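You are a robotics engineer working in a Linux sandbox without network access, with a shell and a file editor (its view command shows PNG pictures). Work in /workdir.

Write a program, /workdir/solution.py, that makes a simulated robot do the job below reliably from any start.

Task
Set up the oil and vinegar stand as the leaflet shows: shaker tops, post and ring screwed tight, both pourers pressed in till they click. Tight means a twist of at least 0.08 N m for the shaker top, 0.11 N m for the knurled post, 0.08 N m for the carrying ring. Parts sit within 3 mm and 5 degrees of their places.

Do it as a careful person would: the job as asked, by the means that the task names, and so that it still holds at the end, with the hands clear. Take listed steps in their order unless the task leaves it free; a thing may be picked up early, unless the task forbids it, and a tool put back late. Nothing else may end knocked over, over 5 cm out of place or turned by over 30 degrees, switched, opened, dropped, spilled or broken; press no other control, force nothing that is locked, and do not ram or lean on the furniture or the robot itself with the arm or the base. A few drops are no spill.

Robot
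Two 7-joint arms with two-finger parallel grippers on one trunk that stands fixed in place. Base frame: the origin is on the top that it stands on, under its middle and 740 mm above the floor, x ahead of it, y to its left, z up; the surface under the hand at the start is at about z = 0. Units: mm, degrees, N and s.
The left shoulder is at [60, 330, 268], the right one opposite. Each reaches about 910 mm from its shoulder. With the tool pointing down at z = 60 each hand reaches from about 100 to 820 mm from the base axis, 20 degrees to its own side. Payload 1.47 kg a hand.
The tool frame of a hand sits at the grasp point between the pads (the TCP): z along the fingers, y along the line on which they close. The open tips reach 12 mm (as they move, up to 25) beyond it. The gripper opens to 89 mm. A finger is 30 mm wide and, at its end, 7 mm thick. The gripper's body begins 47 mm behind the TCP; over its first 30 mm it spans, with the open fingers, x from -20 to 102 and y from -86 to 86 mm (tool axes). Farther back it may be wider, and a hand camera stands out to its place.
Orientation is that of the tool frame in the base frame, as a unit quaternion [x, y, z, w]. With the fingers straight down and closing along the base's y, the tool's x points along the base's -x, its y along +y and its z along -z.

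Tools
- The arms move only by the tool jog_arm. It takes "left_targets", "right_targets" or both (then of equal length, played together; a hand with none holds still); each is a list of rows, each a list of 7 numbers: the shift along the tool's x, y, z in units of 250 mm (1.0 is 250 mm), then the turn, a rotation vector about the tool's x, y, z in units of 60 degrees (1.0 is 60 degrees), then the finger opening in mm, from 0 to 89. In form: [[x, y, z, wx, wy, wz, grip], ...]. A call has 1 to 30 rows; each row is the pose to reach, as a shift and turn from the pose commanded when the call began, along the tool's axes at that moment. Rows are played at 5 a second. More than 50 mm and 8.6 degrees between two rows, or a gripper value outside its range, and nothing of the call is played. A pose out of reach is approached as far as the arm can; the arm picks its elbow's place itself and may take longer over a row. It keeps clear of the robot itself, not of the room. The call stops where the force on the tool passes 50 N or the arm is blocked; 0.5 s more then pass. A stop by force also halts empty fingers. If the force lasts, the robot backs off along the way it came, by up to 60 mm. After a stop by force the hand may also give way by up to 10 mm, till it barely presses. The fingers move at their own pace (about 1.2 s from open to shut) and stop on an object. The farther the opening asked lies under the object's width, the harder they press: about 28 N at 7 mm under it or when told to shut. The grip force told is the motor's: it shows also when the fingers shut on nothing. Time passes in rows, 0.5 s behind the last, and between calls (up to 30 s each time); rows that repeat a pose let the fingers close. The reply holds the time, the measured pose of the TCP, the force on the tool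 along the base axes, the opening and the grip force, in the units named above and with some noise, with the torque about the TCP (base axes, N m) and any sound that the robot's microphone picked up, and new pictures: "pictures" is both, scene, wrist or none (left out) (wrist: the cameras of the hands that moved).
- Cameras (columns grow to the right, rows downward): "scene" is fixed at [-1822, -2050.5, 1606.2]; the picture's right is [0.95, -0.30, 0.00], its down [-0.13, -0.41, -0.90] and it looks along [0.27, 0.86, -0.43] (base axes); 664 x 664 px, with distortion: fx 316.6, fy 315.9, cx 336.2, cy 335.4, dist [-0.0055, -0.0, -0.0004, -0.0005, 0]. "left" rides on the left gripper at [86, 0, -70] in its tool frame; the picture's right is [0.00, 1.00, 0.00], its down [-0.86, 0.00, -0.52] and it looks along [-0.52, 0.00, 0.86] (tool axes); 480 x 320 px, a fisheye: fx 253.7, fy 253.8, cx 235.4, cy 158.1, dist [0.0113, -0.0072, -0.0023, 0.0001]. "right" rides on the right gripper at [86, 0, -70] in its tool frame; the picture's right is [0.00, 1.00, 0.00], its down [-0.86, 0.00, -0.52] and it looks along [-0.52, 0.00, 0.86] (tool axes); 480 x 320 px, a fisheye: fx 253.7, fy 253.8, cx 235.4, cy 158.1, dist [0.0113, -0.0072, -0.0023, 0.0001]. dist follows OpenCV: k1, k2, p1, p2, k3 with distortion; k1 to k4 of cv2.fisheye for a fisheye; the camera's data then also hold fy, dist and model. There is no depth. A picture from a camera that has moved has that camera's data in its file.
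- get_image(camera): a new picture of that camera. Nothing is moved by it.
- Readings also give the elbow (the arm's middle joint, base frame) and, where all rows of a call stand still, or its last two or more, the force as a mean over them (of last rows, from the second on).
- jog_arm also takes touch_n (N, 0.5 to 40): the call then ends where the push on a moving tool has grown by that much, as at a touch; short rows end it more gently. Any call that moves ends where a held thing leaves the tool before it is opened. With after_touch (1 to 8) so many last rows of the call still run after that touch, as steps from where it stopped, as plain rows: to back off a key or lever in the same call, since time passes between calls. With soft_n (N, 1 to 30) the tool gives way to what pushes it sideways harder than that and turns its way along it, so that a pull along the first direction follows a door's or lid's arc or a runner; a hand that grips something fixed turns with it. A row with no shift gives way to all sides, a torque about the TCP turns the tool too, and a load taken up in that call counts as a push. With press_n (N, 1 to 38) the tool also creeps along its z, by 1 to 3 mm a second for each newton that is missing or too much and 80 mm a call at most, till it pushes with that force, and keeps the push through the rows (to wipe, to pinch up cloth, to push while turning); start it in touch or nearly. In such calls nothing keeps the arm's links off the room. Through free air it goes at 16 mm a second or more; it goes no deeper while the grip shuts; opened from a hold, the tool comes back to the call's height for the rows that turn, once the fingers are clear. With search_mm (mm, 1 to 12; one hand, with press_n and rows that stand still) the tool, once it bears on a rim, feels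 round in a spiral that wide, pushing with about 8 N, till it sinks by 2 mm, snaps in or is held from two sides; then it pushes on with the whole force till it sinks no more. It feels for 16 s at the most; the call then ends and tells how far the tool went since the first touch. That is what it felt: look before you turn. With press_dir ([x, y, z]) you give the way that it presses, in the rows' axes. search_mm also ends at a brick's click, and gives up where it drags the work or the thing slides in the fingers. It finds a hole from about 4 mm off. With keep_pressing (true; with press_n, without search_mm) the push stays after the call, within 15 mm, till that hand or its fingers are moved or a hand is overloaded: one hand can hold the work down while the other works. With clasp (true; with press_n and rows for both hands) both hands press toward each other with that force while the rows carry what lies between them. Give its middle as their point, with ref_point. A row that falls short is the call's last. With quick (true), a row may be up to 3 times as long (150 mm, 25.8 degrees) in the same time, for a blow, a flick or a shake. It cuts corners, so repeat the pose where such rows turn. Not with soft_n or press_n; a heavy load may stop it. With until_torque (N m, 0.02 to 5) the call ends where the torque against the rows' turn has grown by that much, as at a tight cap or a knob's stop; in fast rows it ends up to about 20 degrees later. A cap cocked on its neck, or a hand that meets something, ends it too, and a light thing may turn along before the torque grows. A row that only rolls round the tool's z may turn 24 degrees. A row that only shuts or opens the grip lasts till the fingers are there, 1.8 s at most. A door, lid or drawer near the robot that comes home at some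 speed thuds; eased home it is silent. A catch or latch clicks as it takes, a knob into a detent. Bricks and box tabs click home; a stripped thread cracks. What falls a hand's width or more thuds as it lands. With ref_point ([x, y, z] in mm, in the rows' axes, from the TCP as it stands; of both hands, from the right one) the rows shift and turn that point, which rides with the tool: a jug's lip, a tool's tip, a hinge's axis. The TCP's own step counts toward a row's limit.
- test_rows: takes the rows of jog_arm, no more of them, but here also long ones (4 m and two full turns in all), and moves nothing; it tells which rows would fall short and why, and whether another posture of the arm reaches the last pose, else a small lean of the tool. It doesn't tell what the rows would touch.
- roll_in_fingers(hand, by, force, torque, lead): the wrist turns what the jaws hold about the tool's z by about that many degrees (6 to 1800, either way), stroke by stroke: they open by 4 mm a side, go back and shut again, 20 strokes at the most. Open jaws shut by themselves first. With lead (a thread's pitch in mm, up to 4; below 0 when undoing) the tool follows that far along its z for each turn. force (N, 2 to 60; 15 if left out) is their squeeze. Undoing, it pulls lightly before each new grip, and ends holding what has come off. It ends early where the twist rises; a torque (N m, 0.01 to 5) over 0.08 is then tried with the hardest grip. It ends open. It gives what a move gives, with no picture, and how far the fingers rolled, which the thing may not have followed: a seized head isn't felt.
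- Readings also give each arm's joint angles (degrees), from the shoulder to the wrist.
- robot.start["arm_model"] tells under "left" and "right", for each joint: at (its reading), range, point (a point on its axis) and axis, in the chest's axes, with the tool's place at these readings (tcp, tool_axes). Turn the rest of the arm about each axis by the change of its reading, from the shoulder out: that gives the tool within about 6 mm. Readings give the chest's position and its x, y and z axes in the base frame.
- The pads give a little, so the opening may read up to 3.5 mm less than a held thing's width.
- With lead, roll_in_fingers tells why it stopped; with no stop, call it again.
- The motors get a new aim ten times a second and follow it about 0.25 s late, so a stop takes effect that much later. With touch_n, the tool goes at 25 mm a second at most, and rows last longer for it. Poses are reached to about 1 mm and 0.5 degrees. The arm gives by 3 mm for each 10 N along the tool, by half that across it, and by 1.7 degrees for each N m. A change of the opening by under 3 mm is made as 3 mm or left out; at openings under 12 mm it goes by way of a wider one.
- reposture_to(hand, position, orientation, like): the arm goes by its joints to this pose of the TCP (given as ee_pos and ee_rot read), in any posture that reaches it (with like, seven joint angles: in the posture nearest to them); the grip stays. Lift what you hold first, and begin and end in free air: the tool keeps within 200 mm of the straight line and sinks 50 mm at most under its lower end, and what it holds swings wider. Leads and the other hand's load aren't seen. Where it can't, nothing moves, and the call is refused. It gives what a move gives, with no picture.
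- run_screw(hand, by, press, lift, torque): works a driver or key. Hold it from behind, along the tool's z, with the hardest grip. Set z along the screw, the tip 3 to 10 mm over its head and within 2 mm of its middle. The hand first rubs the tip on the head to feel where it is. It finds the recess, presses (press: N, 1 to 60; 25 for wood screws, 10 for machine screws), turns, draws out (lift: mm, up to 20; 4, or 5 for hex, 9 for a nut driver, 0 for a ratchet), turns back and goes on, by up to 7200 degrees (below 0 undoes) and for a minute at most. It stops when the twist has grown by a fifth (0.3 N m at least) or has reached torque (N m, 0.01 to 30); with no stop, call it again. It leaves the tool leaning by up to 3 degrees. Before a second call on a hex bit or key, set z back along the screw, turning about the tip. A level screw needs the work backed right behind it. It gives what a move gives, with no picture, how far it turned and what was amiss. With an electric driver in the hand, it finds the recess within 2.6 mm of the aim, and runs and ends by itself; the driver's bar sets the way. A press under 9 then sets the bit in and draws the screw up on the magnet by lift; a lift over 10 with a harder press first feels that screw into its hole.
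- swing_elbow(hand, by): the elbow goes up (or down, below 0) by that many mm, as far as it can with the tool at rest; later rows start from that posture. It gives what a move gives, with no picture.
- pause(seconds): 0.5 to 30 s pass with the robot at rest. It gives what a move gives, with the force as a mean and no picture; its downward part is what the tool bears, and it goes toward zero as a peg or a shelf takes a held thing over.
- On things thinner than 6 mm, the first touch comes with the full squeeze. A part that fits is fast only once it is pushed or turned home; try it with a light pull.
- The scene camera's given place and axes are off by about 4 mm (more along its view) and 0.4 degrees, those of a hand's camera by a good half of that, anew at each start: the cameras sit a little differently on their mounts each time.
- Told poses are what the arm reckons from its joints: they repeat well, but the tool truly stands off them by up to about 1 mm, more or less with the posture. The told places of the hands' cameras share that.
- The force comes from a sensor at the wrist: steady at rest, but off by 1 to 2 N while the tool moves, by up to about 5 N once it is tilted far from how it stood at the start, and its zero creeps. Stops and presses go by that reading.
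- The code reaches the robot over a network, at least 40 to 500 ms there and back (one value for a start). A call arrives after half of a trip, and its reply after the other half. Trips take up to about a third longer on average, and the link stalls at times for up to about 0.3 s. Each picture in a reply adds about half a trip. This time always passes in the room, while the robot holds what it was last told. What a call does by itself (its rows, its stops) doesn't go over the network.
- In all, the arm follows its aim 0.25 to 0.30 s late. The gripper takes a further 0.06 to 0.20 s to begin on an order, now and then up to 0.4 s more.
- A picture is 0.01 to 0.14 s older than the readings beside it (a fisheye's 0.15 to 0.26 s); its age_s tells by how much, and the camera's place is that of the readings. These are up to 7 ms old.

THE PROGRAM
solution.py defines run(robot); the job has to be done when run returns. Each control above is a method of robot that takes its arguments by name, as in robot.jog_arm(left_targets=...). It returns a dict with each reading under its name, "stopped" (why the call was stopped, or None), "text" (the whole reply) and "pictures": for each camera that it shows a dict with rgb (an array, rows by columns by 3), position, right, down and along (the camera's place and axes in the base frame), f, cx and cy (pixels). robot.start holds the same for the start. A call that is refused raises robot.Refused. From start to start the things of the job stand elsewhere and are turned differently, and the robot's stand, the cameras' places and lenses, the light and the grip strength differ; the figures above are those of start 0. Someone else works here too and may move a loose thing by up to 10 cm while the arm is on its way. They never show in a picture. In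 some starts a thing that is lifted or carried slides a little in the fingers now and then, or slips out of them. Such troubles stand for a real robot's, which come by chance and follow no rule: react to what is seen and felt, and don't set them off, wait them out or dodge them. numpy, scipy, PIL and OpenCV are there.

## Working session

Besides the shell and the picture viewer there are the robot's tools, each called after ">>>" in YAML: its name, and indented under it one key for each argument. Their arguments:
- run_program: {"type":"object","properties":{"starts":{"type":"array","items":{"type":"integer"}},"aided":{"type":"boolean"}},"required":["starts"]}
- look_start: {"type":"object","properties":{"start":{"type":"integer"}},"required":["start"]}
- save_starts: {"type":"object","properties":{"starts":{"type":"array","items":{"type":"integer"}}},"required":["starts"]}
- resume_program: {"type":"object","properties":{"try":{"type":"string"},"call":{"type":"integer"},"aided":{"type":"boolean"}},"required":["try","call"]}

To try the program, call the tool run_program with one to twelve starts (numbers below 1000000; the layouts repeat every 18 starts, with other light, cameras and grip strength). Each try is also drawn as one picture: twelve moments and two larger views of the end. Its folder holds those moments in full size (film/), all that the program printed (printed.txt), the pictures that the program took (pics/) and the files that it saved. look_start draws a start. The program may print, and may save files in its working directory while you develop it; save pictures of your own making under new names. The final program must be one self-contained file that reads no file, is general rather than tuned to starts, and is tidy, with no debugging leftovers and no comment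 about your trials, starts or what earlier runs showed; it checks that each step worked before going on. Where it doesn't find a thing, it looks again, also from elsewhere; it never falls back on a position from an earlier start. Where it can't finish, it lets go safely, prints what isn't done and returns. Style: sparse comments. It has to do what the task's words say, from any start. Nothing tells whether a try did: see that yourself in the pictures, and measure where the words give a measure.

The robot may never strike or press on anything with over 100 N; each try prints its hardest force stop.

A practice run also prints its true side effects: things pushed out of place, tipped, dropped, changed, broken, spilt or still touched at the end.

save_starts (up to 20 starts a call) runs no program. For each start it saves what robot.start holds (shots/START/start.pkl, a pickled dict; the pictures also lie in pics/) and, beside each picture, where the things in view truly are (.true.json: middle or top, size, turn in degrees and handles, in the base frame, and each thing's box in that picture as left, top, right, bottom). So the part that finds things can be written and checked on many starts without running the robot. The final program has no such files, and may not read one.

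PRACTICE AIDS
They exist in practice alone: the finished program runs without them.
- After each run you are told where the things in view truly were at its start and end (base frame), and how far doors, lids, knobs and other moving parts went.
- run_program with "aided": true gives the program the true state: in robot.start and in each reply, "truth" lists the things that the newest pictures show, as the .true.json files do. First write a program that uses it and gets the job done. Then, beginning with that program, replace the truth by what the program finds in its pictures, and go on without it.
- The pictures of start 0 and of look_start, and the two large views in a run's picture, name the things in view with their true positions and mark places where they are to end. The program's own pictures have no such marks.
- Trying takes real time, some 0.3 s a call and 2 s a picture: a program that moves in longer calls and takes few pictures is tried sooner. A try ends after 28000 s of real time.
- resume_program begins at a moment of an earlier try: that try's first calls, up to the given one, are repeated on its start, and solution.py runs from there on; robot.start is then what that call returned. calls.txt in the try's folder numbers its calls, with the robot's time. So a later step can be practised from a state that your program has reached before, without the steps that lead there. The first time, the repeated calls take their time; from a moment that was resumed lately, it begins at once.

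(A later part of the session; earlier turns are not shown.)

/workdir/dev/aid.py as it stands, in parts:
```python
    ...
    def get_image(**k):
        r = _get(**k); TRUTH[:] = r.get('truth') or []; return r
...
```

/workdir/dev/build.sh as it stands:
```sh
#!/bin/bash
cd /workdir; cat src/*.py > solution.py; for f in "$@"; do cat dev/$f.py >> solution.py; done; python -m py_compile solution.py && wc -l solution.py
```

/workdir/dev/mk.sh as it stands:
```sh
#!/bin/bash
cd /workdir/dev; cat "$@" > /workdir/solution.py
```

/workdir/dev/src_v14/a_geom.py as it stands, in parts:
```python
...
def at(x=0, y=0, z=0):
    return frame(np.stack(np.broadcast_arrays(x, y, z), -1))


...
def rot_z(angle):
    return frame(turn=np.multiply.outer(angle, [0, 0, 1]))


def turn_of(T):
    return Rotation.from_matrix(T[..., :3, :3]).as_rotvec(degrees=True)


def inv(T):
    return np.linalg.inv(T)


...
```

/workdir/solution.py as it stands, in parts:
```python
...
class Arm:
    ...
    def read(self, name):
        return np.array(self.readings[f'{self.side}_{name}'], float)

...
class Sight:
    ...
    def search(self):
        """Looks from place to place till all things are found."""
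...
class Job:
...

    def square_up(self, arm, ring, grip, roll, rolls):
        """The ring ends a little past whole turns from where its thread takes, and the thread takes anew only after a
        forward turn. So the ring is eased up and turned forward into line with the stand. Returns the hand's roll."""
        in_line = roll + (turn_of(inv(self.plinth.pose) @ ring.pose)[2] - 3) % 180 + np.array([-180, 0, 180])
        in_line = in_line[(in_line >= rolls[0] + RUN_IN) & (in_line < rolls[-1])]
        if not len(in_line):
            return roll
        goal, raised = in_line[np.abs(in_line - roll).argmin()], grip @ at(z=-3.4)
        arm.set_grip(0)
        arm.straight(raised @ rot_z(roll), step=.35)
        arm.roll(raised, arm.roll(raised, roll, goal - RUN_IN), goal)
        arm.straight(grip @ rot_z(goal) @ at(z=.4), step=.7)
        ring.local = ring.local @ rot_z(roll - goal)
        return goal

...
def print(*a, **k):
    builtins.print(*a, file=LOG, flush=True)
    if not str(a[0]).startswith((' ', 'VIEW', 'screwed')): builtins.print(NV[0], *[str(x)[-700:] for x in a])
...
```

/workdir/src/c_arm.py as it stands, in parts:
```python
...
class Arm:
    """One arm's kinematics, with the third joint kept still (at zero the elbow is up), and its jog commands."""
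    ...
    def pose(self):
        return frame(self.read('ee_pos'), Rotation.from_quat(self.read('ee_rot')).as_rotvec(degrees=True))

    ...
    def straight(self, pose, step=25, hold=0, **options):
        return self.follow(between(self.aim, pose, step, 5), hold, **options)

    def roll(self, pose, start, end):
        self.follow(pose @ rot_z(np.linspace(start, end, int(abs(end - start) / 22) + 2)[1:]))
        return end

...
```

```bash
cd /workdir && cat > /tmp/r.py <<'E'
import glob, re, os
for d in sorted(glob.glob('/workdir/runs/0[4-7]*/log.txt')):
    if 'def square_up' not in open(os.path.dirname(d) + '/solution.py').read(): continue
    L = open(d).read().split('\n')
    ends = [i for i, l in enumerate(L) if l.startswith('screwed carrying')]
    if not ends: continue
    e = ends[0]; s = max(i for i in range(e) if "jog" in L[i] and "'touch_n': 7" in L[i])
    ring0 = [l for l in L[:s] if 'fit carrying' in l][-1]; ring1 = [l for l in L[:e] if 'fit carrying' in l][-1]; pl = [l for l in L[:e] if 'fit plinth' in l and 'truth' in l][-1]
    yaw = lambda l: float(re.search(r'truth \[[^]]*\] (\S+)', l).group(1))
    try: a, b = [(yaw(r) - yaw(pl) + 90) % 180 - 90 for r in (ring0, ring1)]
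    except Exception: continue
    rows = []
    for l in L[s:s + 7]:
        m = re.search(r'(jog\d+).*\] q \[([^]]*)\] w (\S+) F \[([^]]*)\] Tz (\S+)', l)
        if m: rows.append('%s:%s/%s' % (m.group(2).split()[-1], m.group(4).split()[-1], m.group(5).replace('0.', '.')))
    print(os.path.basename(os.path.dirname(d))[1:].replace('start', ''), '%d>%d' % (a, b), '%.0f' % float(L[e].split()[-1]), ' '.join(rows))
E
python /tmp/r.py | tail -48; cat dev/x_ring.py | head -60
```

```text
43_38 0>-2 1100 43:0.1/.00 43:0./.00 43:-0.6/-.01 59:-0.6/.00 59:-0.2/-.01 59:-0.3/-.01 -165:-1.7/.01
43_39 -89>1 1081 48:0.6/.01 48:0.5/.00 48:-0.3/.01 -39:-0.3/.00 -39:2.5/-.01 -39:2.5/-.01 -161:0.6/-.02
43_40 -61>0 1097 -26:0.6/.00 -25:0.3/.02 -25:-0.1/-.01 -96:-0.1/-.01 -96:0.2/.00 -96:0.1/.00 146:-0.4/.01
43_41 -90>1 1081 -12:-0.1/.01 -12:-0.1/.02 -12:-0.8/.01 72:-0.7/.01 72:1.2/.01 72:1.4/.02 160:-0.1/.03
43_42 -74>1 1096 -19:0./.03 -19:0.2/.04 -19:-0.6/.02 -107:-0.6/.02 -107:0.5/.03 -107:0.3/.03 157:0./.05
43_43 -60>-4 1101 -18:-0.3/-.02 -18:-0.3/.01 -18:-0.9/-.02 -93:0.1/-.02 -93:1.1/-.02 -93:-0.2/-.02 159:-1.6/-.01
44_44 30>0 1082 44:-0.5/.00 44:-0.6/.00 44:-1.2/.01 17:-1.4/.00 17:-0.3/.00 17:-0.3/.00 -168:-1./-.02
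44_45 61>2 1080 -162:0.1/.01 -162:0.1/.02 -162:-0.5/.01 -106:-0.5/.00 -106:1.9/.00 -106:2.2/.00 148:0.8/.02
44_46 46>1 1081 12:0.4/.01 12:0.6/.00 12:-0.2/.01 -33:-0.2/.01 -33:0.8/.02 -33:0.7/.01 -168:0.3/.03
44_47 -77>1 1081 118:-0.5/.01 118:-0.3/.00 118:-1.2/.01 18:-0.7/.02 18:0.2/.01 18:0./.01 -166:-0.5/.03
44_48 -59>0 1097 -35:0.2/.01 -35:0.1/.02 -35:-0.3/.01 -108:-0.5/.00 -108:0.9/.01 -108:1./.01 158:-0.7/-.01
44_49 -60>-3 1100 -17:0.3/.02 -17:0.3/.01 -17:-0.8/.01 -87:-0.4/.01 -87:1.4/.01 -87:1.6/.01 150:1.5/.03
47_50 -75>0 1097 -35:-0.5/.00 -35:-0.7/-.02 -35:-1.3/-.01 -123:-0.7/-.01 -123:-0.5/-.01 -123:-0.5/-.01 162:-0.6/.01
47_51 -60>-2 1099 -18:0.3/-.01 -18:0.6/.01 -18:-0.2/-.01 -93:-0.3/.00 -93:0.5/-.01 -93:0.4/-.01 159:-0.6/.01
50_58 -59>-1 1098 -26:0./.02 -26:0.1/.04 -26:-0.5/.02 -96:-0.6/.03 -95:0.4/.03 -95:0.3/.03 145:-0.8/.04
50_62 30>1 1082 45:0.3/.00 45:0.3/.01 45:-0.4/.00 18:-0.5/.00 18:-0.1/-.01 18:-0.4/.00 -167:-0.1/.02
54_70 -16>-16 0 -70:-0.5/.00 -70:-0.3/-.02 -70:-0.8/-.01 -70:-0.7/.00
54_72 45>45 0 10:0.3/.01 10:0.3/-.01 137:-0.2/.01 151:-0.5/.00
54_73 45>45 0 57:0.1/.01 57:0.4/.03 175:-0.7/.01 175:-0.6/.01 175:0.1/.02
54_74 0>0 0 42:-0.3/.00 42:0.3/-.01 168:-4.1/-.02 175:0.1/.00
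54_75 -90>1 1082 47:0.4/.01 47:0.6/.00 47:-0.1/.01 -15:0./.01 -38:-0.1/.00 -38:3.3/.01 -38:3.3/.01
55_70 0>2 1081 42:-0.1/.00 42:0./-.01 42:-1./.00 69:-0.7/-.01 46:-0.9/-.01 46:-0.5/-.01 46:-0.7/.00
55_74 0>-2 1086 39:0./.01 39:0.2/-.01 39:-0.8/.01 66:-0.3/.01 42:-0.4/-.01 42:0.3/.01 42:0.4/.00
56_72 30>-1 1085 -4:-0.1/.00 -4:0./-.02 -4:-0.4/.00 -7:-0.2/.00 -31:-0.2/.00 -31:0.3/.00 -31:0.3/.00
56_73 45>1 1082 58:0.4/.01 58:0.3/.00 58:-0.5/.01 40:-0.4/.00 16:-0.4/.01 16:0.2/.02 16:0.4/.01
56_74 0>2 1081 43:0.3/.01 43:0.4/.01 43:-0.4/.00 70:-0.4/.02 46:-0.4/.00 46:0.4/-.01 46:0.3/.00
57_72 30>-1 1084 -4:0.1/.00 -4:0.1/.00 -4:-0.5/.00 -7:-0.4/-.01 -31:-0.7/.00 -31:-0.3/-.01 -31:-0.3/-.01
57_74 0>-1 1084 41:-0.2/.02 41:0.1/-.01 41:-0.8/.00 68:-0.6/.00 44:-0.6/.02 45:0.1/.00 45:0.1/.00
58_76 -60>-1 1084 -26:0.3/.02 -26:0.2/.00 -26:-0.5/.02 -105:0.6/.01 -83:1.7/.02 -83:1./.01 -83:1./.01
58_77 -90>3 1080 -12:-0.4/.01 -12:-0.5/.00 -12:-1.2/.00 48:-0.8/.00 71:-0.6/.01 71:1.6/.01 71:2.2/.01
58_78 -75>2 1081 -19:-0.2/-.02 -19:0./-.03 -19:-1.1/-.03 -116:-1./-.03 -93:-0.9/-.03 -93:-0.6/-.03 -93:-0.3/-.02
58_79 -60>-3 1086 -18:0.7/.02 -18:0.8/.02 -18:-0.2/.01 -102:0./.01 -78:0.1/.01 -79:3./.01 -79:3./.01
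58_80 30>0 1083 45:-0.2/.00 45:-0.3/.02 45:-0.5/.00 42:-0.9/.00 18:-0.6/.00 18:-1.2/.00 18:-1.4/.01
58_81 60>2 1081 -162:0.3/.00 -162:0.5/.01 -162:-0.7/.00 -130:-0.3/-.01 -107:-0.4/.00 -107:-0.2/.01 -107:-0.3/.01
60_84 -59>-59 447 -35:0.3/.00 -35:0.1/.02 -35:-0.5/.00 -118:-0.7/.00 -95:-0.6/.00 -95:0.1/.00 -95:0./.00
67_10 45>-2 1085 10:0.2/.00 10:0.1/.01 10:-0.5/.00 -7:-0.6/.00 -31:-0.5/-.01 -31:0.2/.00 -31:0.1/.00
67_11 -59>3 1080 -18:0.3/-.02 -19:0.4/.00 -19:-0.5/-.02 -103:0.2/-.01 -79:-0.3/-.02 -79:0.9/-.03 -79:1./-.03
67_6 -75>3 1081 -18:0.8/.00 -18:0.7/.00 -18:-0.1/.00 -115:0.2/.00 -93:0.1/.00 -93:1.3/.00 -93:1.4/.00
67_7 -42>1 1082 151:0.7/.00 151:0.6/-.02 151:-0.1/-.01 44:0./.00 20:-0.1/.00 20:0.4/-.01 20:0.3/-.01
68_11 75>1 1082 -153:0.5/-.01 -153:0.5/.01 -153:-0.5/-.02 -107:-0.5/-.01 -84:-0.6/-.01 -84:0.6/-.01 -84:0.4/-.02
68_8 -74>1 1082 -5:0./.01 -5:0.2/.03 -5:-0.4/.00 -102:-0.2/.01 -78:-0.5/.01 -79:0.2/.01 -79:0.1/.01
69_14 -45>-3 1086 145:0./.02 146:0./.00 146:-0.6/.01 42:-0.5/.01 19:-0.5/.01 19:0.3/.00 19:0.5/.01
69_15 -60>2 1081 -18:-0.3/-.01 -18:-0.1/-.02 -18:-0.9/-.02 -102:-1.1/-.01 -78:-0.7/-.01 -78:-0.8/-.01 -78:-1.1/-.01
71_10 -45>2 1082 127:0.4/.00 127:0.3/.00 127:-0.5/-.01 24:-0.3/-.01 2:-0.2/-.01 2:-0.1/-.01 2:0.4/-.01
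71_12 -75>1 1082 -18:-0.9/-.01 -18:-1./-.01 -18:-1.6/-.01 -116:-1.3/-.01 -93:-1.2/.00 -93:-1.1/.00 -93:-0.8/.00
71_17 45>2 1081 -139:0./.01 -139:-0.1/-.01 -139:-0.7/.01 -122:-0.7/.01 -101:-0.7/.01 -101:0./.01 -101:0.1/.01
71_3 -45>0 1083 -168:-0.1/-.01 -168:0.2/-.03 -168:-0.7/.00 -61:-0.8/.00 -36:-0.2/-.02 -37:1./.00 -37:1./-.01
73_91 45>0 1083 57:0.3/.00 57:0.2/.02 57:-0.3/.00 40:-0.6/.01 16:-0.6/.00 16:-0.4/.02 16:-0.4/.02

def run(robot):
    st = dict(robot.start); print([k for k in st if 'model' in k or 'chest' in k])
    arm = Arm(robot, 'left', st); arm.grip = 0; home = arm.aim; sign = 1
    def say(m): print(m, np.round(arm.pose[:3, 3], 1), np.round(turn_of(inv(home) @ arm.pose)[2], 1), arm.read('wrist_force'), arm.read('wrist_torque')[2])
    for lift in (0, 1.5, 2.5, 3.5):
        base = arm.aim
        if lift: arm.straight(base @ at(z=-lift), step=.35); say(f'lift {lift}')
        arm.straight(arm.aim @ rot_z(30)); say('turned')
        arm.straight(base @ rot_z(30), step=1); say('down')
        r = arm.follow(arm.aim @ rot_z(-np.arange(2, 45, 2.)), until_torque=.05); say('back')
        arm.straight(base @ rot_z(turn_of(inv(base) @ arm.pose)[2] + 3))
```

```bash
cd /workdir && cat > dev/x_ring2.py <<'E'

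def run(robot):
    st = dict(robot.start)
    arm = Arm(robot, 'left', st); arm.grip = 0; home = arm.aim
    def say(m, look=False):
        t = [(t['centre'], t['yaw'], t['tilt']) for t in robot.get_image(camera='left').get('truth', []) if 'ring' in t['name']] if look else ''
        print(m, np.round(arm.pose[:3, 3], 1), np.round(turn_of(inv(home) @ arm.pose)[2], 1), arm.width, arm.read('wrist_force'), arm.read('wrist_torque')[2], t)
    say('closed', 1)
    raised = home @ at(z=-3.4)
    arm.straight(raised, step=.35); say('raised', 1)
    arm.roll(raised, 0, 18); say('rolled', 1)
    arm.roll(raised, 18, 42); say('rolled', 1)
    arm.straight(home @ rot_z(42) @ at(z=.4), step=.7); say('down', 1)
E
dev/build.sh x_ring2; sed -n 212,221p runs/072_start91/calls.txt
```

```text
1909 solution.py
212 356.8 s get_image
213 358.2 s jog_arm
214 360.6 s jog_arm
215 362.5 s jog_arm
216 365.2 s jog_arm
217 366.1 s jog_arm
218 367.1 s jog_arm
219 369.0 s jog_arm
220 369.9 s jog_arm
221 372.4 s jog_arm
```

>>> resume_program:
  try: "072_start91"
  call: 215
  aided: true

```text
start 91: the program ran to its end; ended at 370 s after 9 calls; force stops 0; side effects: ladoxydo handle is still touched; picture: runs/074_start91/film.png
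truly, at the start (base frame, mm): salt shaker middle [241.0, 56.0, 29.0], turned -151.0 degrees; pepper shaker middle [199.0, 108.0, 29.0], turned -60.0 degrees; oil bottle middle [27.0, 148.0, 58.0], turned -20.0 degrees; vinegar bottle middle [143.0, 48.0, 58.0], turned -103.0 degrees; shaker top middle [366.0, -253.0, 9.0], turned -34.0 degrees; shaker top middle [669.0, -63.0, 9.0], turned 92.0 degrees; knurled post middle [495.0, -181.0, 75.0], turned -54.0 degrees; carrying ring middle [208.0, -196.0, 7.0], turned -142.0 degrees; pourer middle [430.0, -17.0, 11.0], turned -145.0 degrees; pourer middle [395.0, -336.0, 11.0], turned 12.0 degrees; leaflet middle [474.0, 191.0, 133.0], turned -51.0 degrees; fittings block middle [530.0, -229.0, 10.0], turned -54.0 degrees; marble plinth middle [322.0, -102.0, 20.0], turned -45.0 degrees
truly, at the end (base frame, mm): salt shaker middle [265.0, -96.0, 49.0], turned -135.0 degrees; pepper shaker middle [328.0, -160.0, 49.0], turned -46.0 degrees; oil bottle middle [27.0, 148.0, 58.0], turned -20.0 degrees; vinegar bottle middle [143.0, 48.0, 58.0], turned -103.0 degrees; shaker top middle [265.0, -96.0, 77.0], turned 139.0 degrees; shaker top middle [328.0, -160.0, 77.0], turned -159.0 degrees; knurled post middle [331.0, -94.0, 90.0], turned -41.0 degrees; carrying ring middle [331.0, -94.0, 182.0], turned -45.0 degrees; pourer middle [430.0, -17.0, 11.0], turned -145.0 degrees; pourer middle [395.0, -336.0, 11.0], turned 12.0 degrees; marble plinth middle [322.0, -102.0, 20.0], turned -45.0 degrees; fittings block middle [530.0, -229.0, 10.0], turned -54.0 degrees; leaflet middle [474.0, 191.0, 133.0], turned -51.0 degrees
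closed [330.7 -93.9 210.5] 0.0 6.8 [ 1. -1.  0.] -0.01 [([330.0, -94.0, 183.0], -3.0, 0)]
raised [330.6 -93.8 210.5] 0.0 6.8 [ 1.7 -2.2 -6.5] -0.01 [([330.0, -94.0, 183.0], -3.0, 0)]
rolled [330.6 -93.8 210.5] 18.0 6.8 [ 1.7 -2.1 -9.4] -0.01 [([330.0, -94.0, 182.0], -21.0, 0)]
rolled [330.6 -93.9 210.4] 42.0 6.8 [  1.6  -2.  -10.1] 0.03 [([330.0, -94.0, 182.0], -45.0, 0)]
down [330.8 -94.2 210.4] 42.0 6.8 [ 0.4  0.4 -0.1] -0.01 [([331.0, -94.0, 182.0], -45.0, 0)]
```

```bash
cd /workdir && ls src dev && cat dev/build.sh && grep -n "def square_up" -A60 src/j_job.py && cat dev/x_ring2.py
```

```text
dev:
aid.py
aid_detect.py
base.py
bias.py
build.sh
c84.py
cal.py
cam.py
cap.py
cases.py
colours.py
crop.py
det.py
detplot.py
dims.py
dims2.py
dims3.py
drag.py
drop.py
e1.py
evalfit.py
ex.py
feas.py
final.py
fing.py
first.py
grid.py
inhand.py
joint.py
kin.py
last.sh
load.py
log.sh
lost.py
margins.py
mat.py
mc.py
mc2.py
mk.sh
mkresume.py
mont.py
recal.py
recases.py
refind.py
refinds.py
replay.py
resid.py
restudy.py
resume.py
setup.py
show.py
slide.py
slide2.py
slides.py
solution_v12.py
solution_v13.py
solution_v15.py
src_v14
story.sh
studyshow.py
survey.py
t1.py
t2.py
t3.py
t4.py
t5.py
t6.py
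t7.py
t8.py
tops.py
truthpose.py
way.py
why.py
world.py
x_ring.py
x_ring2.py
x_top.py

src:
a_geom.py
b_shapes.py
c_arm.py
d_view.py
e_parts.py
f_cell.py
g_find.py
h_sight.py
j_job.py
#!/bin/bash
cd /workdir; cat src/*.py > solution.py; for f in "$@"; do cat dev/$f.py >> solution.py; done; python -m py_compile solution.py && wc -l solution.py
273:    def square_up(self, arm, ring, grip, roll, rolls):
274-        """The ring ends a little past whole turns from where its thread takes, and the thread takes anew only after a
275-        forward turn. So the ring is eased up and turned forward into line with the stand. Returns the hand's roll."""
276-        in_line = roll + (turn_of(inv(self.plinth.pose) @ ring.pose)[2] - 3) % 180 + np.array([-180, 0, 180])
277-        in_line = in_line[(in_line >= rolls[0] + RUN_IN) & (in_line < rolls[-1])]
278-        if not len(in_line):
279-            return roll
280-        goal, raised = in_line[np.abs(in_line - roll).argmin()], grip @ at(z=-3.4)
281-        arm.set_grip(0)
282-        arm.straight(raised @ rot_z(roll), step=.35)
283-        arm.roll(raised, arm.roll(raised, roll, goal - RUN_IN), goal)
284-        arm.straight(grip @ rot_z(goal) @ at(z=.4), step=.7)
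285-        ring.local = ring.local @ rot_z(roll - goal)
286-        return goal
287-
288-    def set_down(self, arm):
289-        part, stop = arm.load, self.stops[self.bring_over(arm, self.stops)[0]]
290-        if self.puts <= PUTS:
291-            part.local = arm.grasp
292-        self.lower(arm, stop, 0, 25)
293-        self.let_go(arm, None, stop)
294-        if self.puts > PUTS:
295-            self.sight.lose(part)
296-
297-    def advance(self, part):
298-        """Does the next thing that the part needs."""
299-        cell = self.cell
300-        self.sight.search()
301-        if isinstance(part.host, Arm):
302-            self.puts += 1
303-            if self.puts > PUTS:
304-                self.stops = cell.resting_places(part.host)
305-            if self.stops is not None:
306-                self.set_down(part.host)
307-            elif part.host.hold is Top.by_rim:
308-                self.hand_over(part.host)
309-            else:
310-                self.put(part.host)
311-        elif part.host is None and self.is_seated(part):
312-            part.ride_on(part.base)
313-            part.local[:3] = (part.seat @ at(z=part.travel * (not part.turned)) @ rot_z(turn_of(part.local)[2]))[:3]
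314-        elif part.host is None:
315-            (plan, self.stops), self.puts = self.plan_grasp(part), 0
316-            self.pick(part, plan)
317-        elif not part.done:
318-            self.screw(part) if part.turns else self.press(part)
319-
320-    def inspect(self):
321-        """Looks over the finished stand; a part that two pictures miss is given up. Tells whether all is there."""
322-        sight, misses = self.sight, dict.fromkeys(self.parts, 0)
323-        sight.search()
324-        sight.prior, sight.seen = around(self.plinth.middle, 90), 0 * sight.seen
325-        for _ in range(4):
326-            view = sight.look_round()
327-            self.check_stand(view)
328-            for part in list(misses):
329-                support = sight.refit(part, view, [.3, .3, .3, 0, 0, 0], restarts=())
330-                misses[part] += support < SEEN - .1
331-                if support >= SEEN - .1:
332-                    del misses[part]
333-            if not misses:

def run(robot):
    st = dict(robot.start)
    arm = Arm(robot, 'left', st); arm.grip = 0; home = arm.aim
    def say(m, look=False):
        t = [(t['centre'], t['yaw'], t['tilt']) for t in robot.get_image(camera='left').get('truth', []) if 'ring' in t['name']] if look else ''
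        print(m, np.round(arm.pose[:3, 3], 1), np.round(turn_of(inv(home) @ arm.pose)[2], 1), arm.width, arm.read('wrist_force'), arm.read('wrist_torque')[2], t)
    say('closed', 1)
    raised = home @ at(z=-3.4)
    arm.straight(raised, step=.35); say('raised', 1)
    arm.roll(raised, 0, 18); say('rolled', 1)
    arm.roll(raised, 18, 42); say('rolled', 1)
    arm.straight(home @ rot_z(42) @ at(z=.4), step=.7); say('down', 1)
```

```bash
cd /workdir && cat src/j_job.py
```

```text
# ---------------------------------------------------------------- the job

TIGHT, RUN_IN, PUTS, PATIENCE = .2, 24, 3, 3600
# Places to try round a seat: along the camera's line of sight, where the picture tells least, and across it.
DABS = sorted(((u, v, 0) for u in np.arange(-4.5, 5, 1.5) for v in np.arange(-3, 4, 1.5) if u * u + 2 * v * v < 21),
              key=lambda dab: dab[0] ** 2 + 2 * dab[1] ** 2)


class Job:
    def __init__(self, robot):
        self.cell = Cell(robot)
        self.sight = Sight(self.cell)
        plinth = self.plinth = Thing('plinth', PLINTH)
        shakers = [Shaker('salt shaker', plinth, at(*SQUARE_SEATS[0], 20)),
                   Shaker('pepper shaker', plinth, at(*SQUARE_SEATS[1], 20), BLACK)]
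        bottles = [Bottle('oil bottle', plinth, at(*ROUND_SEATS[0], 20), GREEN),
                   Bottle('vinegar bottle', plinth, at(*ROUND_SEATS[1], 20), RED)]
        post = Post('knurled post', plinth, at(*STUD, 20))
        self.parts = [*shakers, *(Top('shaker top', shaker, at(z=48)) for shaker in shakers),
                      post, Ring('carrying ring', post, at(z=130)),
                      *bottles, *(Pourer('pourer', bottle, at(z=100)) for bottle in bottles)]
        self.cell.things = [plinth, Leaflet('leaflet', Leaflet.solids), Block('block', Block.solids),
                            *sorted(self.parts, key=lambda part: -np.prod(part.high - part.low))]
        self.stops, self.puts = None, 0

    def seats(self, part):
        pose = part.base.pose @ part.seat @ at(z=part.travel)
        pose[:3, :3] = self.plinth.pose[:3, :3]
        return pose @ rot_z(part.spins)

    def is_seated(self, part):
        off, slack = inv(self.seats(part)[0]) @ part.pose, 2 if part.home or part.turned > 200 else 1
        return (length(off[:2, 3]) < 2.8 * slack and -part.travel - 6 < off[2, 3] < 2.8 * slack
                and angle_between(off[:3, 2], UP) < 4 * slack)

    def check_stand(self, view):
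        plinth = self.plinth
        if plinth.pose is None:
            raise Trouble('the stand was moved')
        plinth.pose = at(z=-plinth.pose[2, 3]) @ plinth.pose
        if self.sight.refit(plinth, view, [3, 3, .3, 0, 0, 2]) < SEEN:
            raise self.sight.lose(plinth)

    def plan_grasp(self, part):
        """A grasp on the part or its loose twin, and the places to set it down at if that grasp cannot fit it."""
        cell, seats = self.cell, self.seats(part)
        for detour in False, True:
            for twin in (each for each in self.parts if each.name == part.name and each.host is None):
                part.trade_places(twin)
                plan, stops = cell.plan_detour(part, seats) if detour else (cell.plan_pick(part, seats), None)
                if plan:
                    return plan, stops
                part.trade_places(twin)
        try:
            self.drag_out(part)
        finally:
            self.sight.lose(part)
        raise Trouble(f'no way to take hold of the {part.name} where it lay')

    def drag_out(self, part):
        (cost, arm, pose, joints, *_), shift = self.cell.plan_drag(part)
        if np.isinf(cost):
            return
        part.handled = True
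        arm.set_grip(0)
        self.cell.take_turn(arm, joints)
        if any(arm.straight(each, step=4, touch_n=4)['stopped'] for each in (pose, at(z=-15) @ pose)):
            arm.straight(shift @ arm.aim, step=2, press_n=4, press_dir=(-arm.aim[2, :3]).tolist())
        arm.straight(arm.aim @ at(z=-HOVER), step=10)

    def pick(self, part, plan):
        cell, sight, arm, hold = self.cell, self.sight, plan.arm, plan.hold
        held, before = inv(part.pose) @ plan.pose, part.middle
        arm.set_grip(plan.opening)
        cell.take_turn(arm, plan.joints)
        view = sight.look(arm)
        if len(cell.found()) < len(cell.things):
            return
        for thing in cell.things:
            if thing is not part and thing.host is None and thing.distance(before) < 80:
                sight.refit(thing, view, [2, 2, 0, 0, 0, 2])
        if isinstance(part, Top) and (part.handled or part.pose[2, 2] < .9) and sight.turn_over(part, view):
            return
        upright, cornered = abs(part.pose[2, 2]) > .9, isinstance(part, Shaker)
        restarts = frame(before) @ rot_z([0, 30, -30] if upright and cornered else [0]) @ frame(-before)
        if not sight.refit(part, view, [4, 4, 0, 0, 0, 6 * (cornered or not upright)], restarts=restarts) > SEEN:
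            raise sight.lose(part)
        pose = part.pose @ held
        if length(part.middle - before) > 12 or length(turn_of(inv(plan.pose) @ pose)) > 15:
            return
        if np.isinf(cell.rate(arm, pose[None], pose[None] @ at(z=-HOVER), plan.opening)[1][0]):
            return
        part.handled = True
        arm.straight(pose @ at(z=-HOVER + 15))
        if arm.straight(pose, step=5, touch_n=7)['stopped']:
            raise sight.lose(part)
        arm.set_grip(0)
        if abs(arm.width - hold.width) > 3.5:
            raise sight.lose(part)
        part.taken, part.turned, part.home = part.pose, 0, False
        arm.take_on(part, hold, inv(held))
        arm.straight(at(z=RISE) @ arm.aim, step=5)

    def hand_over(self, giver):
        """Passes a shaker top that was taken by its rim to the other hand, which so gets it by the crown."""
        cell, top, taker = self.cell, giver.load, self.cell.other(giver)
        yaw = np.degrees(np.arctan2(giver.grasp[0, 1], giver.grasp[0, 0]))
        crosswise = at(z=8 + tip_reach(giver.width)) @ pointing_down([yaw - 90, yaw + 90])
        offering, facing, held = cell.plan_meeting(giver, crosswise)
        taker.set_grip(60)
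        cell.take_turn(giver, offering)
        cell.travel(taker, facing)
        try:
            taker.straight(top.pose @ held @ at(z=-25))
            if not taker.straight(top.pose @ held, step=4, touch_n=5)['stopped']:
                taker.set_grip(0)
            if abs(taker.width - giver.held_width) > 3.5:
                raise Trouble('the shaker top did not change hands')
            giver.load, top.taken, self.puts = None, at(), 0
            taker.take_on(top, top.holds[0], inv(held))
        finally:
            free = cell.other(top.host)
            free.set_grip(60)
            free.straight(free.aim @ at(z=-AWAY))

    def bring_over(self, arm, seats):
        """Brings the part in the hand over one of the seats. Returns that seat's number and a picture from there."""
        part = arm.load
        part.local = arm.grasp
        plan = self.cell.plan_place(arm, part, seats, inv(part.local), arm.hold)
        if np.isinf(plan.cost):
            self.puts = PUTS
            raise Trouble(f'the {part.name} cannot be put down with this grasp')
        chosen = length((seats - plan.pose @ part.local).reshape(-1, 16)).argmin()
        self.cell.take_turn(arm, plan.joints)
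        view = self.sight.look(arm)
        pads, sideways = arm.pose @ at(z=tip_reach(arm.width) - arm.hold.depth), np.cross(arm.pose[:3, 1], UP)
        slides = [frame(aside * sideways - down * UP) for aside in (-8, 0, 8) for down in (3, 11)]
        support = self.sight.refit(part, view, [1.6 - abs(arm.pose[2, 2]), .3, 2, .3, 3, .5], pads, slides, [5, .3, 5, .3, 6, .5])
        if support < SEEN - .1 and self.puts <= PUTS:
            self.puts = PUTS
            raise Trouble(f'the {part.name} does not sit in the hand as meant')
        return chosen, view

    def lower(self, arm, seat, entry, beyond=8):
        """Lowers the part till it touches, slowly from the height entry above the seat on.
        Returns how high it stands then, if it has not slid down in the fingers."""
        target = seat @ inv(arm.load.local)
        if length((arm.aim - target)[:2, 3]) > .1:
            arm.straight(at(z=entry + 12) @ target, step=10)
        if not arm.straight(at(z=entry + 5) @ target, step=4, touch_n=7)['stopped']:
            lag = (arm.aim - arm.pose)[:3, 3] * [1, 1, 0]
            if not arm.straight(at(*lag - beyond * UP) @ target, step=1.5, touch_n=5)['stopped']:
                raise Trouble(f'the {arm.load.name} met no seat')
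        return (arm.pose @ arm.grasp - seat)[2, 3]

    def dab_in(self, arm, seat, eye):
        """Dabs the part down round its seat till one dab proves clearly lower than the rim, then round that one."""
        overlap, toward = arm.load.overlap, seat[:3, 3] - eye
        shifts = at(*(rot_z(np.degrees(np.arctan2(toward[1], toward[0])))[:3, :3] @ np.transpose(DABS)))
        slid = max(0, (arm.pose @ arm.grasp - arm.load.pose)[2, 3])
        spots, tried, heights, entered = list(shifts @ seat), [], [], False
        while spots:
            tried.append(spots.pop(0))
            heights.append(self.lower(arm, tried[-1], overlap))
            if not entered and min(heights) < np.clip(max(heights), overlap, overlap + slid + 2) - .45 * overlap:
                entered, spots = True, list(shifts[:9] @ tried[np.argmin(heights)])
            if entered and heights[-1] < min(heights) + 1:
                return
            arm.straight(at(z=overlap + 3) @ arm.aim, step=10)
        raise Trouble(f'the {arm.load.name} does not go in')

    def let_go(self, arm, host, pose):
        part, arm.load = arm.load, None
        part.host = host
        part.pose = pose
        arm.set_grip(arm.held_width + 10)
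        arm.straight(arm.aim @ at(z=-HOVER))

    def put(self, arm):
        part, base = arm.load, arm.load.base
        chosen, view = self.bring_over(arm, self.seats(part))
        self.check_stand(view)
        if base is not self.plinth and not self.sight.refit(base, view, [.7, .7, 0, 0, 0, 1.5], restarts=()) > SEEN:
            raise Trouble(f'the {base.name} is not seen in its place') if self.puts < PUTS else self.sight.lose(base)
        seat = self.seats(part)[chosen]
        self.dab_in(arm, seat, view.eye)
        if (part.pose - seat)[2, 3] > 2.3:
            arm.jog(arm.aim[None], hold=4, press_n=9, press_dir=(-arm.aim[2, :3]).tolist())
        self.let_go(arm, base, seat)
        self.check_seated(arm, part)

    def check_seated(self, arm, part):
        view, meant = self.sight.look(arm), part.local
        self.check_stand(view)
        if self.sight.refit(part, view, [.7, .7, 2, 1, 1, 2], part.pose, restarts=()) < SEEN or not self.is_seated(part):
            raise self.sight.lose(part)
        part.local = meant

    def reach_down(self, part, opening):
        """Brings a hand just above the seated part. Returns the arm, the grip pose, its roll and all the free rolls."""
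        hold, ring = part.finish, isinstance(part, Ring)
        from_above = hold.spot @ pointing_down(0) @ at(z=hold.depth - tip_reach(hold.width))
        arm, rolls, joints = self.cell.plan_strokes(part.pose @ from_above, opening, 180 if ring else 48)
        first = np.argmax(rolls % 180 == 0) if ring else 0 if part.turns else len(rolls) // 2
        arm.set_grip(opening)
        self.cell.take_turn(arm, joints[first])
        view, place = self.sight.look(arm), part.local[:3, 3]
        self.check_stand(view)
        if self.sight.refit(part, view, [1.2, 1.2, 0, 0, 0, 3 * ring], restarts=()) < SEEN:
            raise self.sight.lose(part)
        grip = part.pose @ from_above
        part.local[:3, 3] = place
        arm.straight(grip @ rot_z(rolls[first]) @ at(z=-45))
        if arm.straight(grip @ rot_z(rolls[first]), step=5, touch_n=7)['stopped']:
            raise Trouble(f'the hand met something at the {part.name}')
        return arm, grip, rolls[first], rolls

    def press(self, part):
        """Presses on the collar with the finger tips, astride the spout, till it clicks."""
        arm = self.reach_down(part, part.finish.width)[0]
        start, zero, arm.heard = arm.aim, arm.read('wrist_force'), ''
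        for depth in np.arange(4, 40, 1.5):
            arm.straight(start @ at(z=depth))
            force = arm.read('wrist_force') - zero
            if 'snap' in arm.heard or force[2] > 41:
                break
            start = at(*.15 * force[:2]) @ start
        if 'snap' in arm.heard:
            part.local, part.home = part.local @ at(z=-part.travel), True
        arm.straight(start @ at(z=-HOVER), step=10)
        self.check_seated(arm, part)
        if not part.home:
            raise Trouble('the pourer does not click')

    def screw(self, part):
        ring, width, total = isinstance(part, Ring), part.finish.width, 360 * part.turns
        opening, before = 56 if ring else width + 12, part.turned
        arm, grip, roll, rolls = self.reach_down(part, opening)
        if ring and not part.turned:
            roll = self.square_up(arm, part, grip, roll, rolls)
        for _ in range(30):
            zero, idle = arm.read('wrist_force'), arm.read('wrist_torque')[2]
            arm.set_grip(0)
            if abs(arm.width - width) > 3.5:
                raise self.sight.lose(part)
            grip = at(*.1 * (arm.read('wrist_force') - zero)[:2]) @ grip
            span = rolls[-1] - roll
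            fast = np.clip(total - 60 - part.turned, 0, span)
            angles = np.r_[np.linspace(0, fast, int(fast / 22) + 2), np.linspace(fast, span, int((span - fast) / 4) + 2)]
            angles = np.unique(angles)[1:]
            sunk = (np.minimum(part.turned + angles, total) - min(part.turned, total)) * part.travel / total
            reply = arm.follow(grip @ rot_z(roll + angles) @ at(z=sunk), until_torque=TIGHT)
            tight = reply['stopped'] or arm.read('wrist_torque')[2] - idle > .8 * TIGHT
            done = (turn_of(inv(grip @ rot_z(roll)) @ arm.pose)[2] + 10) % 360 - 10
            sunk = np.interp(done, angles, sunk)
            part.turned += done
            part.local = part.local @ rot_z(-done) @ at(z=-sunk)
            grip = grip @ at(z=sunk)
            arm.set_grip(opening)
            if tight or part.turned > total + 400:
                break
            roll = arm.roll(grip, roll + done, rolls[0] + (roll + done - rolls[0]) % 180 * ring)
        # A stop that comes too soon counts only if a new grip meets it again.
        part.home = bool(tight) and (part.turned > total - 100 or before > max(total / 2, part.turned - 30))
        arm.straight(arm.aim @ at(z=-HOVER))
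        if not tight:
            raise self.sight.lose(part)
        self.check_seated(arm, part)
        if not part.home:
            raise Trouble(f'the {part.name} is not yet tight')

    def square_up(self, arm, ring, grip, roll, rolls):
        """The ring ends a little past whole turns from where its thread takes, and the thread takes anew only after a
        forward turn. So the ring is eased up and turned forward into line with the stand. Returns the hand's roll."""
        in_line = roll + (turn_of(inv(self.plinth.pose) @ ring.pose)[2] - 3) % 180 + np.array([-180, 0, 180])
        in_line = in_line[(in_line >= rolls[0] + RUN_IN) & (in_line < rolls[-1])]
        if not len(in_line):
            return roll
        goal, raised = in_line[np.abs(in_line - roll).argmin()], grip @ at(z=-3.4)
        arm.set_grip(0)
        arm.straight(raised @ rot_z(roll), step=.35)
        arm.roll(raised, arm.roll(raised, roll, goal - RUN_IN), goal)
        arm.straight(grip @ rot_z(goal) @ at(z=.4), step=.7)
        ring.local = ring.local @ rot_z(roll - goal)
        return goal

    def set_down(self, arm):
        part, stop = arm.load, self.stops[self.bring_over(arm, self.stops)[0]]
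        if self.puts <= PUTS:
            part.local = arm.grasp
        self.lower(arm, stop, 0, 25)
        self.let_go(arm, None, stop)
        if self.puts > PUTS:
            self.sight.lose(part)

    def advance(self, part):
        """Does the next thing that the part needs."""
        cell = self.cell
        self.sight.search()
        if isinstance(part.host, Arm):
            self.puts += 1
            if self.puts > PUTS:
                self.stops = cell.resting_places(part.host)
            if self.stops is not None:
                self.set_down(part.host)
            elif part.host.hold is Top.by_rim:
                self.hand_over(part.host)
            else:
                self.put(part.host)
        elif part.host is None and self.is_seated(part):
            part.ride_on(part.base)
            part.local[:3] = (part.seat @ at(z=part.travel * (not part.turned)) @ rot_z(turn_of(part.local)[2]))[:3]
        elif part.host is None:
            (plan, self.stops), self.puts = self.plan_grasp(part), 0
            self.pick(part, plan)
        elif not part.done:
            self.screw(part) if part.turns else self.press(part)

    def inspect(self):
        """Looks over the finished stand; a part that two pictures miss is given up. Tells whether all is there."""
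        sight, misses = self.sight, dict.fromkeys(self.parts, 0)
        sight.search()
        sight.prior, sight.seen = around(self.plinth.middle, 90), 0 * sight.seen
        for _ in range(4):
            view = sight.look_round()
            self.check_stand(view)
            for part in list(misses):
                support = sight.refit(part, view, [.3, .3, .3, 0, 0, 0], restarts=())
                misses[part] += support < SEEN - .1
                if support >= SEEN - .1:
                    del misses[part]
            if not misses:
                return True
        if max(misses.values()) > 1:
            raise sight.lose(max(misses, key=misses.get))
        return False

    def back_off(self, arm):
        arm.call('pause', seconds=1)
        if arm.lost_load():
            self.sight.lose(arm.load)
            arm.load = None
        if arm.load is None and arm.read('finger_force') > 5:
            arm.set_grip(arm.width + 12)
        if self.cell.gaps(arm, arm.joints[None], arm.width, arm.load_balls())[0] < 15 or arm.pose[2, 3] < 150:
            arm.straight(at(z=RISE) @ arm.aim if arm.load else arm.aim @ at(z=-40))

    def fold_arms(self):
        for arm in self.cell.arms:
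            arm.straight(at(z=max(0, 340 - arm.aim[2, 3])) @ arm.aim, step=40)
        self.cell.floor = 265
        for arm in self.cell.arms:
            self.cell.travel(arm, FOLDED)
            self.sight.study(self.sight.look(arm))

    def attempt(self, action, *arguments):
        try:
            return action(*arguments)
        except Trouble as trouble:
            print(trouble)
            self.cell.doubt += 2
            for arm in self.cell.arms if action != self.back_off else ():
                self.attempt(self.back_off, arm)

    def run(self):
        cell, tries = self.cell, Counter()
        self.attempt(self.fold_arms)
        while cell.readings['clock'] < PATIENCE:
            part = next((part for part in [arm.load for arm in cell.arms] + self.parts if part and not part.done), None)
            cell.doubt *= part in tries
            tries[part] += 1
            if tries[part] > (40 if part else 3) or not part and self.attempt(self.inspect):
                break
            if part:
                self.attempt(self.advance, part)
        for arm in cell.arms:
            if arm.load:
                self.stops, self.puts, cell.floor = cell.resting_places(arm), PUTS + 1, 0
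                any(self.attempt(self.set_down, arm) for _ in range(4) if arm.load)
            self.attempt(cell.travel, arm, arm.parked)
        undone = [part.name for part in self.parts if not part.done]
        print('Not done: ' + ', '.join(undone) if undone else 'The stand is set up.')


def run(robot):
    Job(robot).run()
```

```bash
cd /workdir && cat src/c_arm.py
```

```text
# ---------------------------------------------------------------- arms

FOLDED = np.array([0, -45, 0, 125, 0, 100, 0.])


class Arm:
    """One arm's kinematics, with the third joint kept still (at zero the elbow is up), and its jog commands."""

    def __init__(self, robot, side, readings):
        self.robot, self.side, self.readings = robot, side, readings
        model = readings['arm_model'][side]
        chest = at(*readings['chest position'])
        chest[:3, :3] = np.transpose(readings['chest axes'])
        self.zero = np.array(model['at'])
        self.limits = np.array(model['range']) + [4, -4]
        self.limits[5, 0] = 12
        self.points = apply(chest, np.array(model['point']))
        self.axes = unit(np.array(model['axis']) @ chest[:3, :3].T)
        self.cross = np.cross(np.eye(3), self.axes[:, None])
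        tool = at(*model['tcp'])
        tool[:3, :3] = np.transpose(model['tool_axes'])
        self.tool = chest @ tool
        self.base = self.points[0] * [1, 1, 0]
        self.outward = np.sign(self.forward(FOLDED[None])[2][0, 3, 1] * self.base[1])
        self.aim, self.grip = self.pose, min(self.width, OPEN)
        self.load = self.hold = self.held_width = self.grasp = None
        self.heard = ''
        self.parked, self.failed = FOLDED, np.zeros((0, 7))

    def read(self, name):
        return np.array(self.readings[f'{self.side}_{name}'], float)

    @property
    def pose(self):
        return frame(self.read('ee_pos'), Rotation.from_quat(self.read('ee_rot')).as_rotvec(degrees=True))

    @property
    def joints(self):
        return self.read('joint angles')

    @property
    def width(self):
        return float(self.read('width'))

    def forward(self, q):
        """Tool poses, joint points and joint axes for rows of joint angles."""
        a = np.radians(q - self.zero)[:, :, None, None]
        turns = np.eye(3) + np.sin(a) * self.cross + (1 - np.cos(a)) * (self.cross @ self.cross)
        T = np.tile(np.eye(4), (len(q), 1, 1))
        points, axes = np.empty((2, len(q), 7, 3))
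        R, t = T[:, :3, :3], T[:, :3, 3]
        for i in range(7):
            points[:, i], axes[:, i] = R @ self.points[i] + t, R @ self.axes[i]
            R[:] = R @ turns[:, i]
            t[:] = points[:, i] - R @ self.points[i]
        return T @ self.tool, points, axes

    def facing(self, points):
        d = points - self.base
        return np.degrees(np.arctan2(d[..., 1], d[..., 0])) * np.sign(self.axes[0, 2])

    def solve(self, poses, seed=None):
        """Joint angles for the poses, and which of the poses are within reach."""
        poses = poses.reshape(-1, 4, 4)
        q = np.zeros((len(poses), 7)) + ([0, 0, 0, 105, 0, 75, 0] if seed is None else seed)
        if seed is None:
            q[:, 0] = self.facing(poses[:, :3, 3] - 250 * poses[:, :3, 2])
            T, _, axes = self.forward(q)
            D = inv(T) @ poses
            roll = np.degrees(np.arctan2(D[:, 1, 0] - D[:, 0, 1], D[:, 0, 0] + D[:, 1, 1]))
            q[:, 6] = roll * np.sign(np.sum(axes[:, 6] * T[:, :3, 2], 1))
        left = np.arange(len(q))
        for _ in range(25):
            if not len(left):
                break
            T, points, axes = self.forward(q[left])
            miss = np.hstack([(poses[left, :3, 3] - T[:, :3, 3]) / 300, np.radians(turn_of(poses[left] @ inv(T)))])
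            J = np.concatenate([np.cross(axes, T[:, None, :3, 3] - points) / 300, axes], 2)
            J[:, 2] = 0
            step = (J @ np.linalg.solve(J.transpose(0, 2, 1) @ J + 2e-3 * np.eye(6), miss[..., None]))[..., 0]
            q[left] += np.degrees(step / np.maximum(1, 2 * np.abs(step).max(1, keepdims=True)))
            left = left[np.abs(miss).max(1) > 5e-4]
        q = (q + 180) % 360 - 180
        ok = self.allows(q)
        ok[left] = False
        return q, ok

    def allows(self, q):
        return ((q > self.limits[:, 0]) & (q < self.limits[:, 1])).all(-1) & (q[..., 3] > 24)

    def shuns(self, q):
        """Whether the postures are close to one that the arm failed to take."""
        return (np.abs(q[:, None] - self.failed)[..., :6].max(-1) < 8).any(1)

    def links(self, q):
        """Tool poses, and balls round the upper arm and the forearm; the last two are housings that stand out sideways."""
        T, points, axes = self.forward(q)
        shoulder, elbow, wrist = points[:, 1], points[:, 3], points[:, 5]
        bend = wrist + axes[:, 4] * np.sum((elbow - wrist) * axes[:, 4], 1, keepdims=True)
        centres = [wrist + (bend - wrist) * k for k in (0, .2, .4, .6, .8, 1)]
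        centres += [elbow, points[:, 2], (points[:, 2] + shoulder) / 2, (wrist + T[:, :3, 3] - 247 * T[:, :3, 2]) / 2]
        centres += [elbow + 62 * self.outward * axes[:, 3], bend + 35 * self.outward * axes[:, 3]]
        return T, np.stack(centres, 1), np.array([55, 48, 48, 50, 50, 50, 62, 62, 68, 52, 48, 48.])

    def balls(self, q, opening, load=None):
        T, centres, radii = self.links(q)
        hand = hand_balls(opening) if load is None else np.vstack([hand_balls(opening), load])
        return np.hstack([centres, apply(T, hand[:, :3])]), np.r_[radii, hand[:, 3]]

    def load_balls(self):
        if self.load is None:
            return None
        balls = self.load.balls()
        return np.c_[apply(self.load.local, balls[:, :3]), balls[:, 3]]

    def spill_angle(self, q):
        if self.load is None or not self.load.spills:
            return np.zeros(len(q))
        return angle_between((self.forward(q)[0] @ self.load.local)[:, :3, 2], UP)

    def levelled(self, q):
        """Postures near to these in which an open vessel in the hand stands upright."""
        if not self.spill_angle(q).any():
            return q
        poses = self.forward(q)[0]
        poses[:, :3, :3] = (righting((poses @ self.load.local)[:, :3, 2]) @ poses)[:, :3, :3]
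        q, ok = self.solve(poses, q)
        return q[ok]

    def call(self, tool, **options):
        try:
            reply = getattr(self.robot, tool)(**options)
        except self.robot.Refused as refusal:
            raise Trouble(f'{tool} was refused: {refusal}')
        self.readings.update(reply)
        self.heard += str(reply.get('heard', ''))
        return reply

    def take_on(self, part, hold, grasp):
        self.load, self.hold, self.held_width, self.grasp = part, hold, self.width, grasp
        part.host, part.local = self, grasp

    def lost_load(self):
        return self.load is not None and self.width < self.held_width - 4

    def jog(self, poses, hold=0, **options):
        """Plays the poses as rows. Returns the reply; only a stop that the options ask for is no trouble."""
        D = inv(self.aim) @ poses
        rows = np.c_[D[:, :3, 3] / 250, turn_of(D) / 60, np.full(len(D), self.grip)].tolist()
        reply = self.call('jog_arm', pictures='none', **{f'{self.side}_targets': rows + rows[-1:] * hold}, **options)
        short = any('out of reach' in key for key in reply)
        self.aim = self.pose if reply['stopped'] or short or 'press_n' in options else poses[-1]
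        if self.load is None and 'left the tool' in (reply['stopped'] or ''):
            return self.straight(poses[-1], step=10, **options)
        if reply['stopped'] and not ('asked' in reply['stopped'] or 'press_n' in options) or short:
            raise Trouble(reply['stopped'] or 'out of reach')
        return reply

    def follow(self, poses, hold=0, **options):
        for start in range(0, len(poses), 26):
            reply = self.jog(poses[start:start + 26], hold if start + 26 >= len(poses) else 0, **options)
            if reply['stopped']:
                break
        return reply

    def straight(self, pose, step=25, hold=0, **options):
        return self.follow(between(self.aim, pose, step, 5), hold, **options)

    def roll(self, pose, start, end):
        self.follow(pose @ rot_z(np.linspace(start, end, int(abs(end - start) / 22) + 2)[1:]))
        return end

        self.grip = float(np.clip(opening, 0, OPEN))
        return self.jog(self.aim[None])

    def repose(self, q):
        pose = self.forward(q[None])[0][0]
        self.failed = np.vstack([self.failed, q])
        reply = self.call('reposture_to', hand=self.side, position=pose[:3, 3].tolist(), like=q.tolist(),
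                          orientation=Rotation.from_matrix(pose[:3, :3]).as_quat().tolist())
        self.failed = self.failed[:-1]
        self.aim = self.pose if reply['stopped'] else pose
        if reply['stopped'] or self.lost_load():
            raise Trouble(reply['stopped'] or f'the {self.load.name} slipped out')
```

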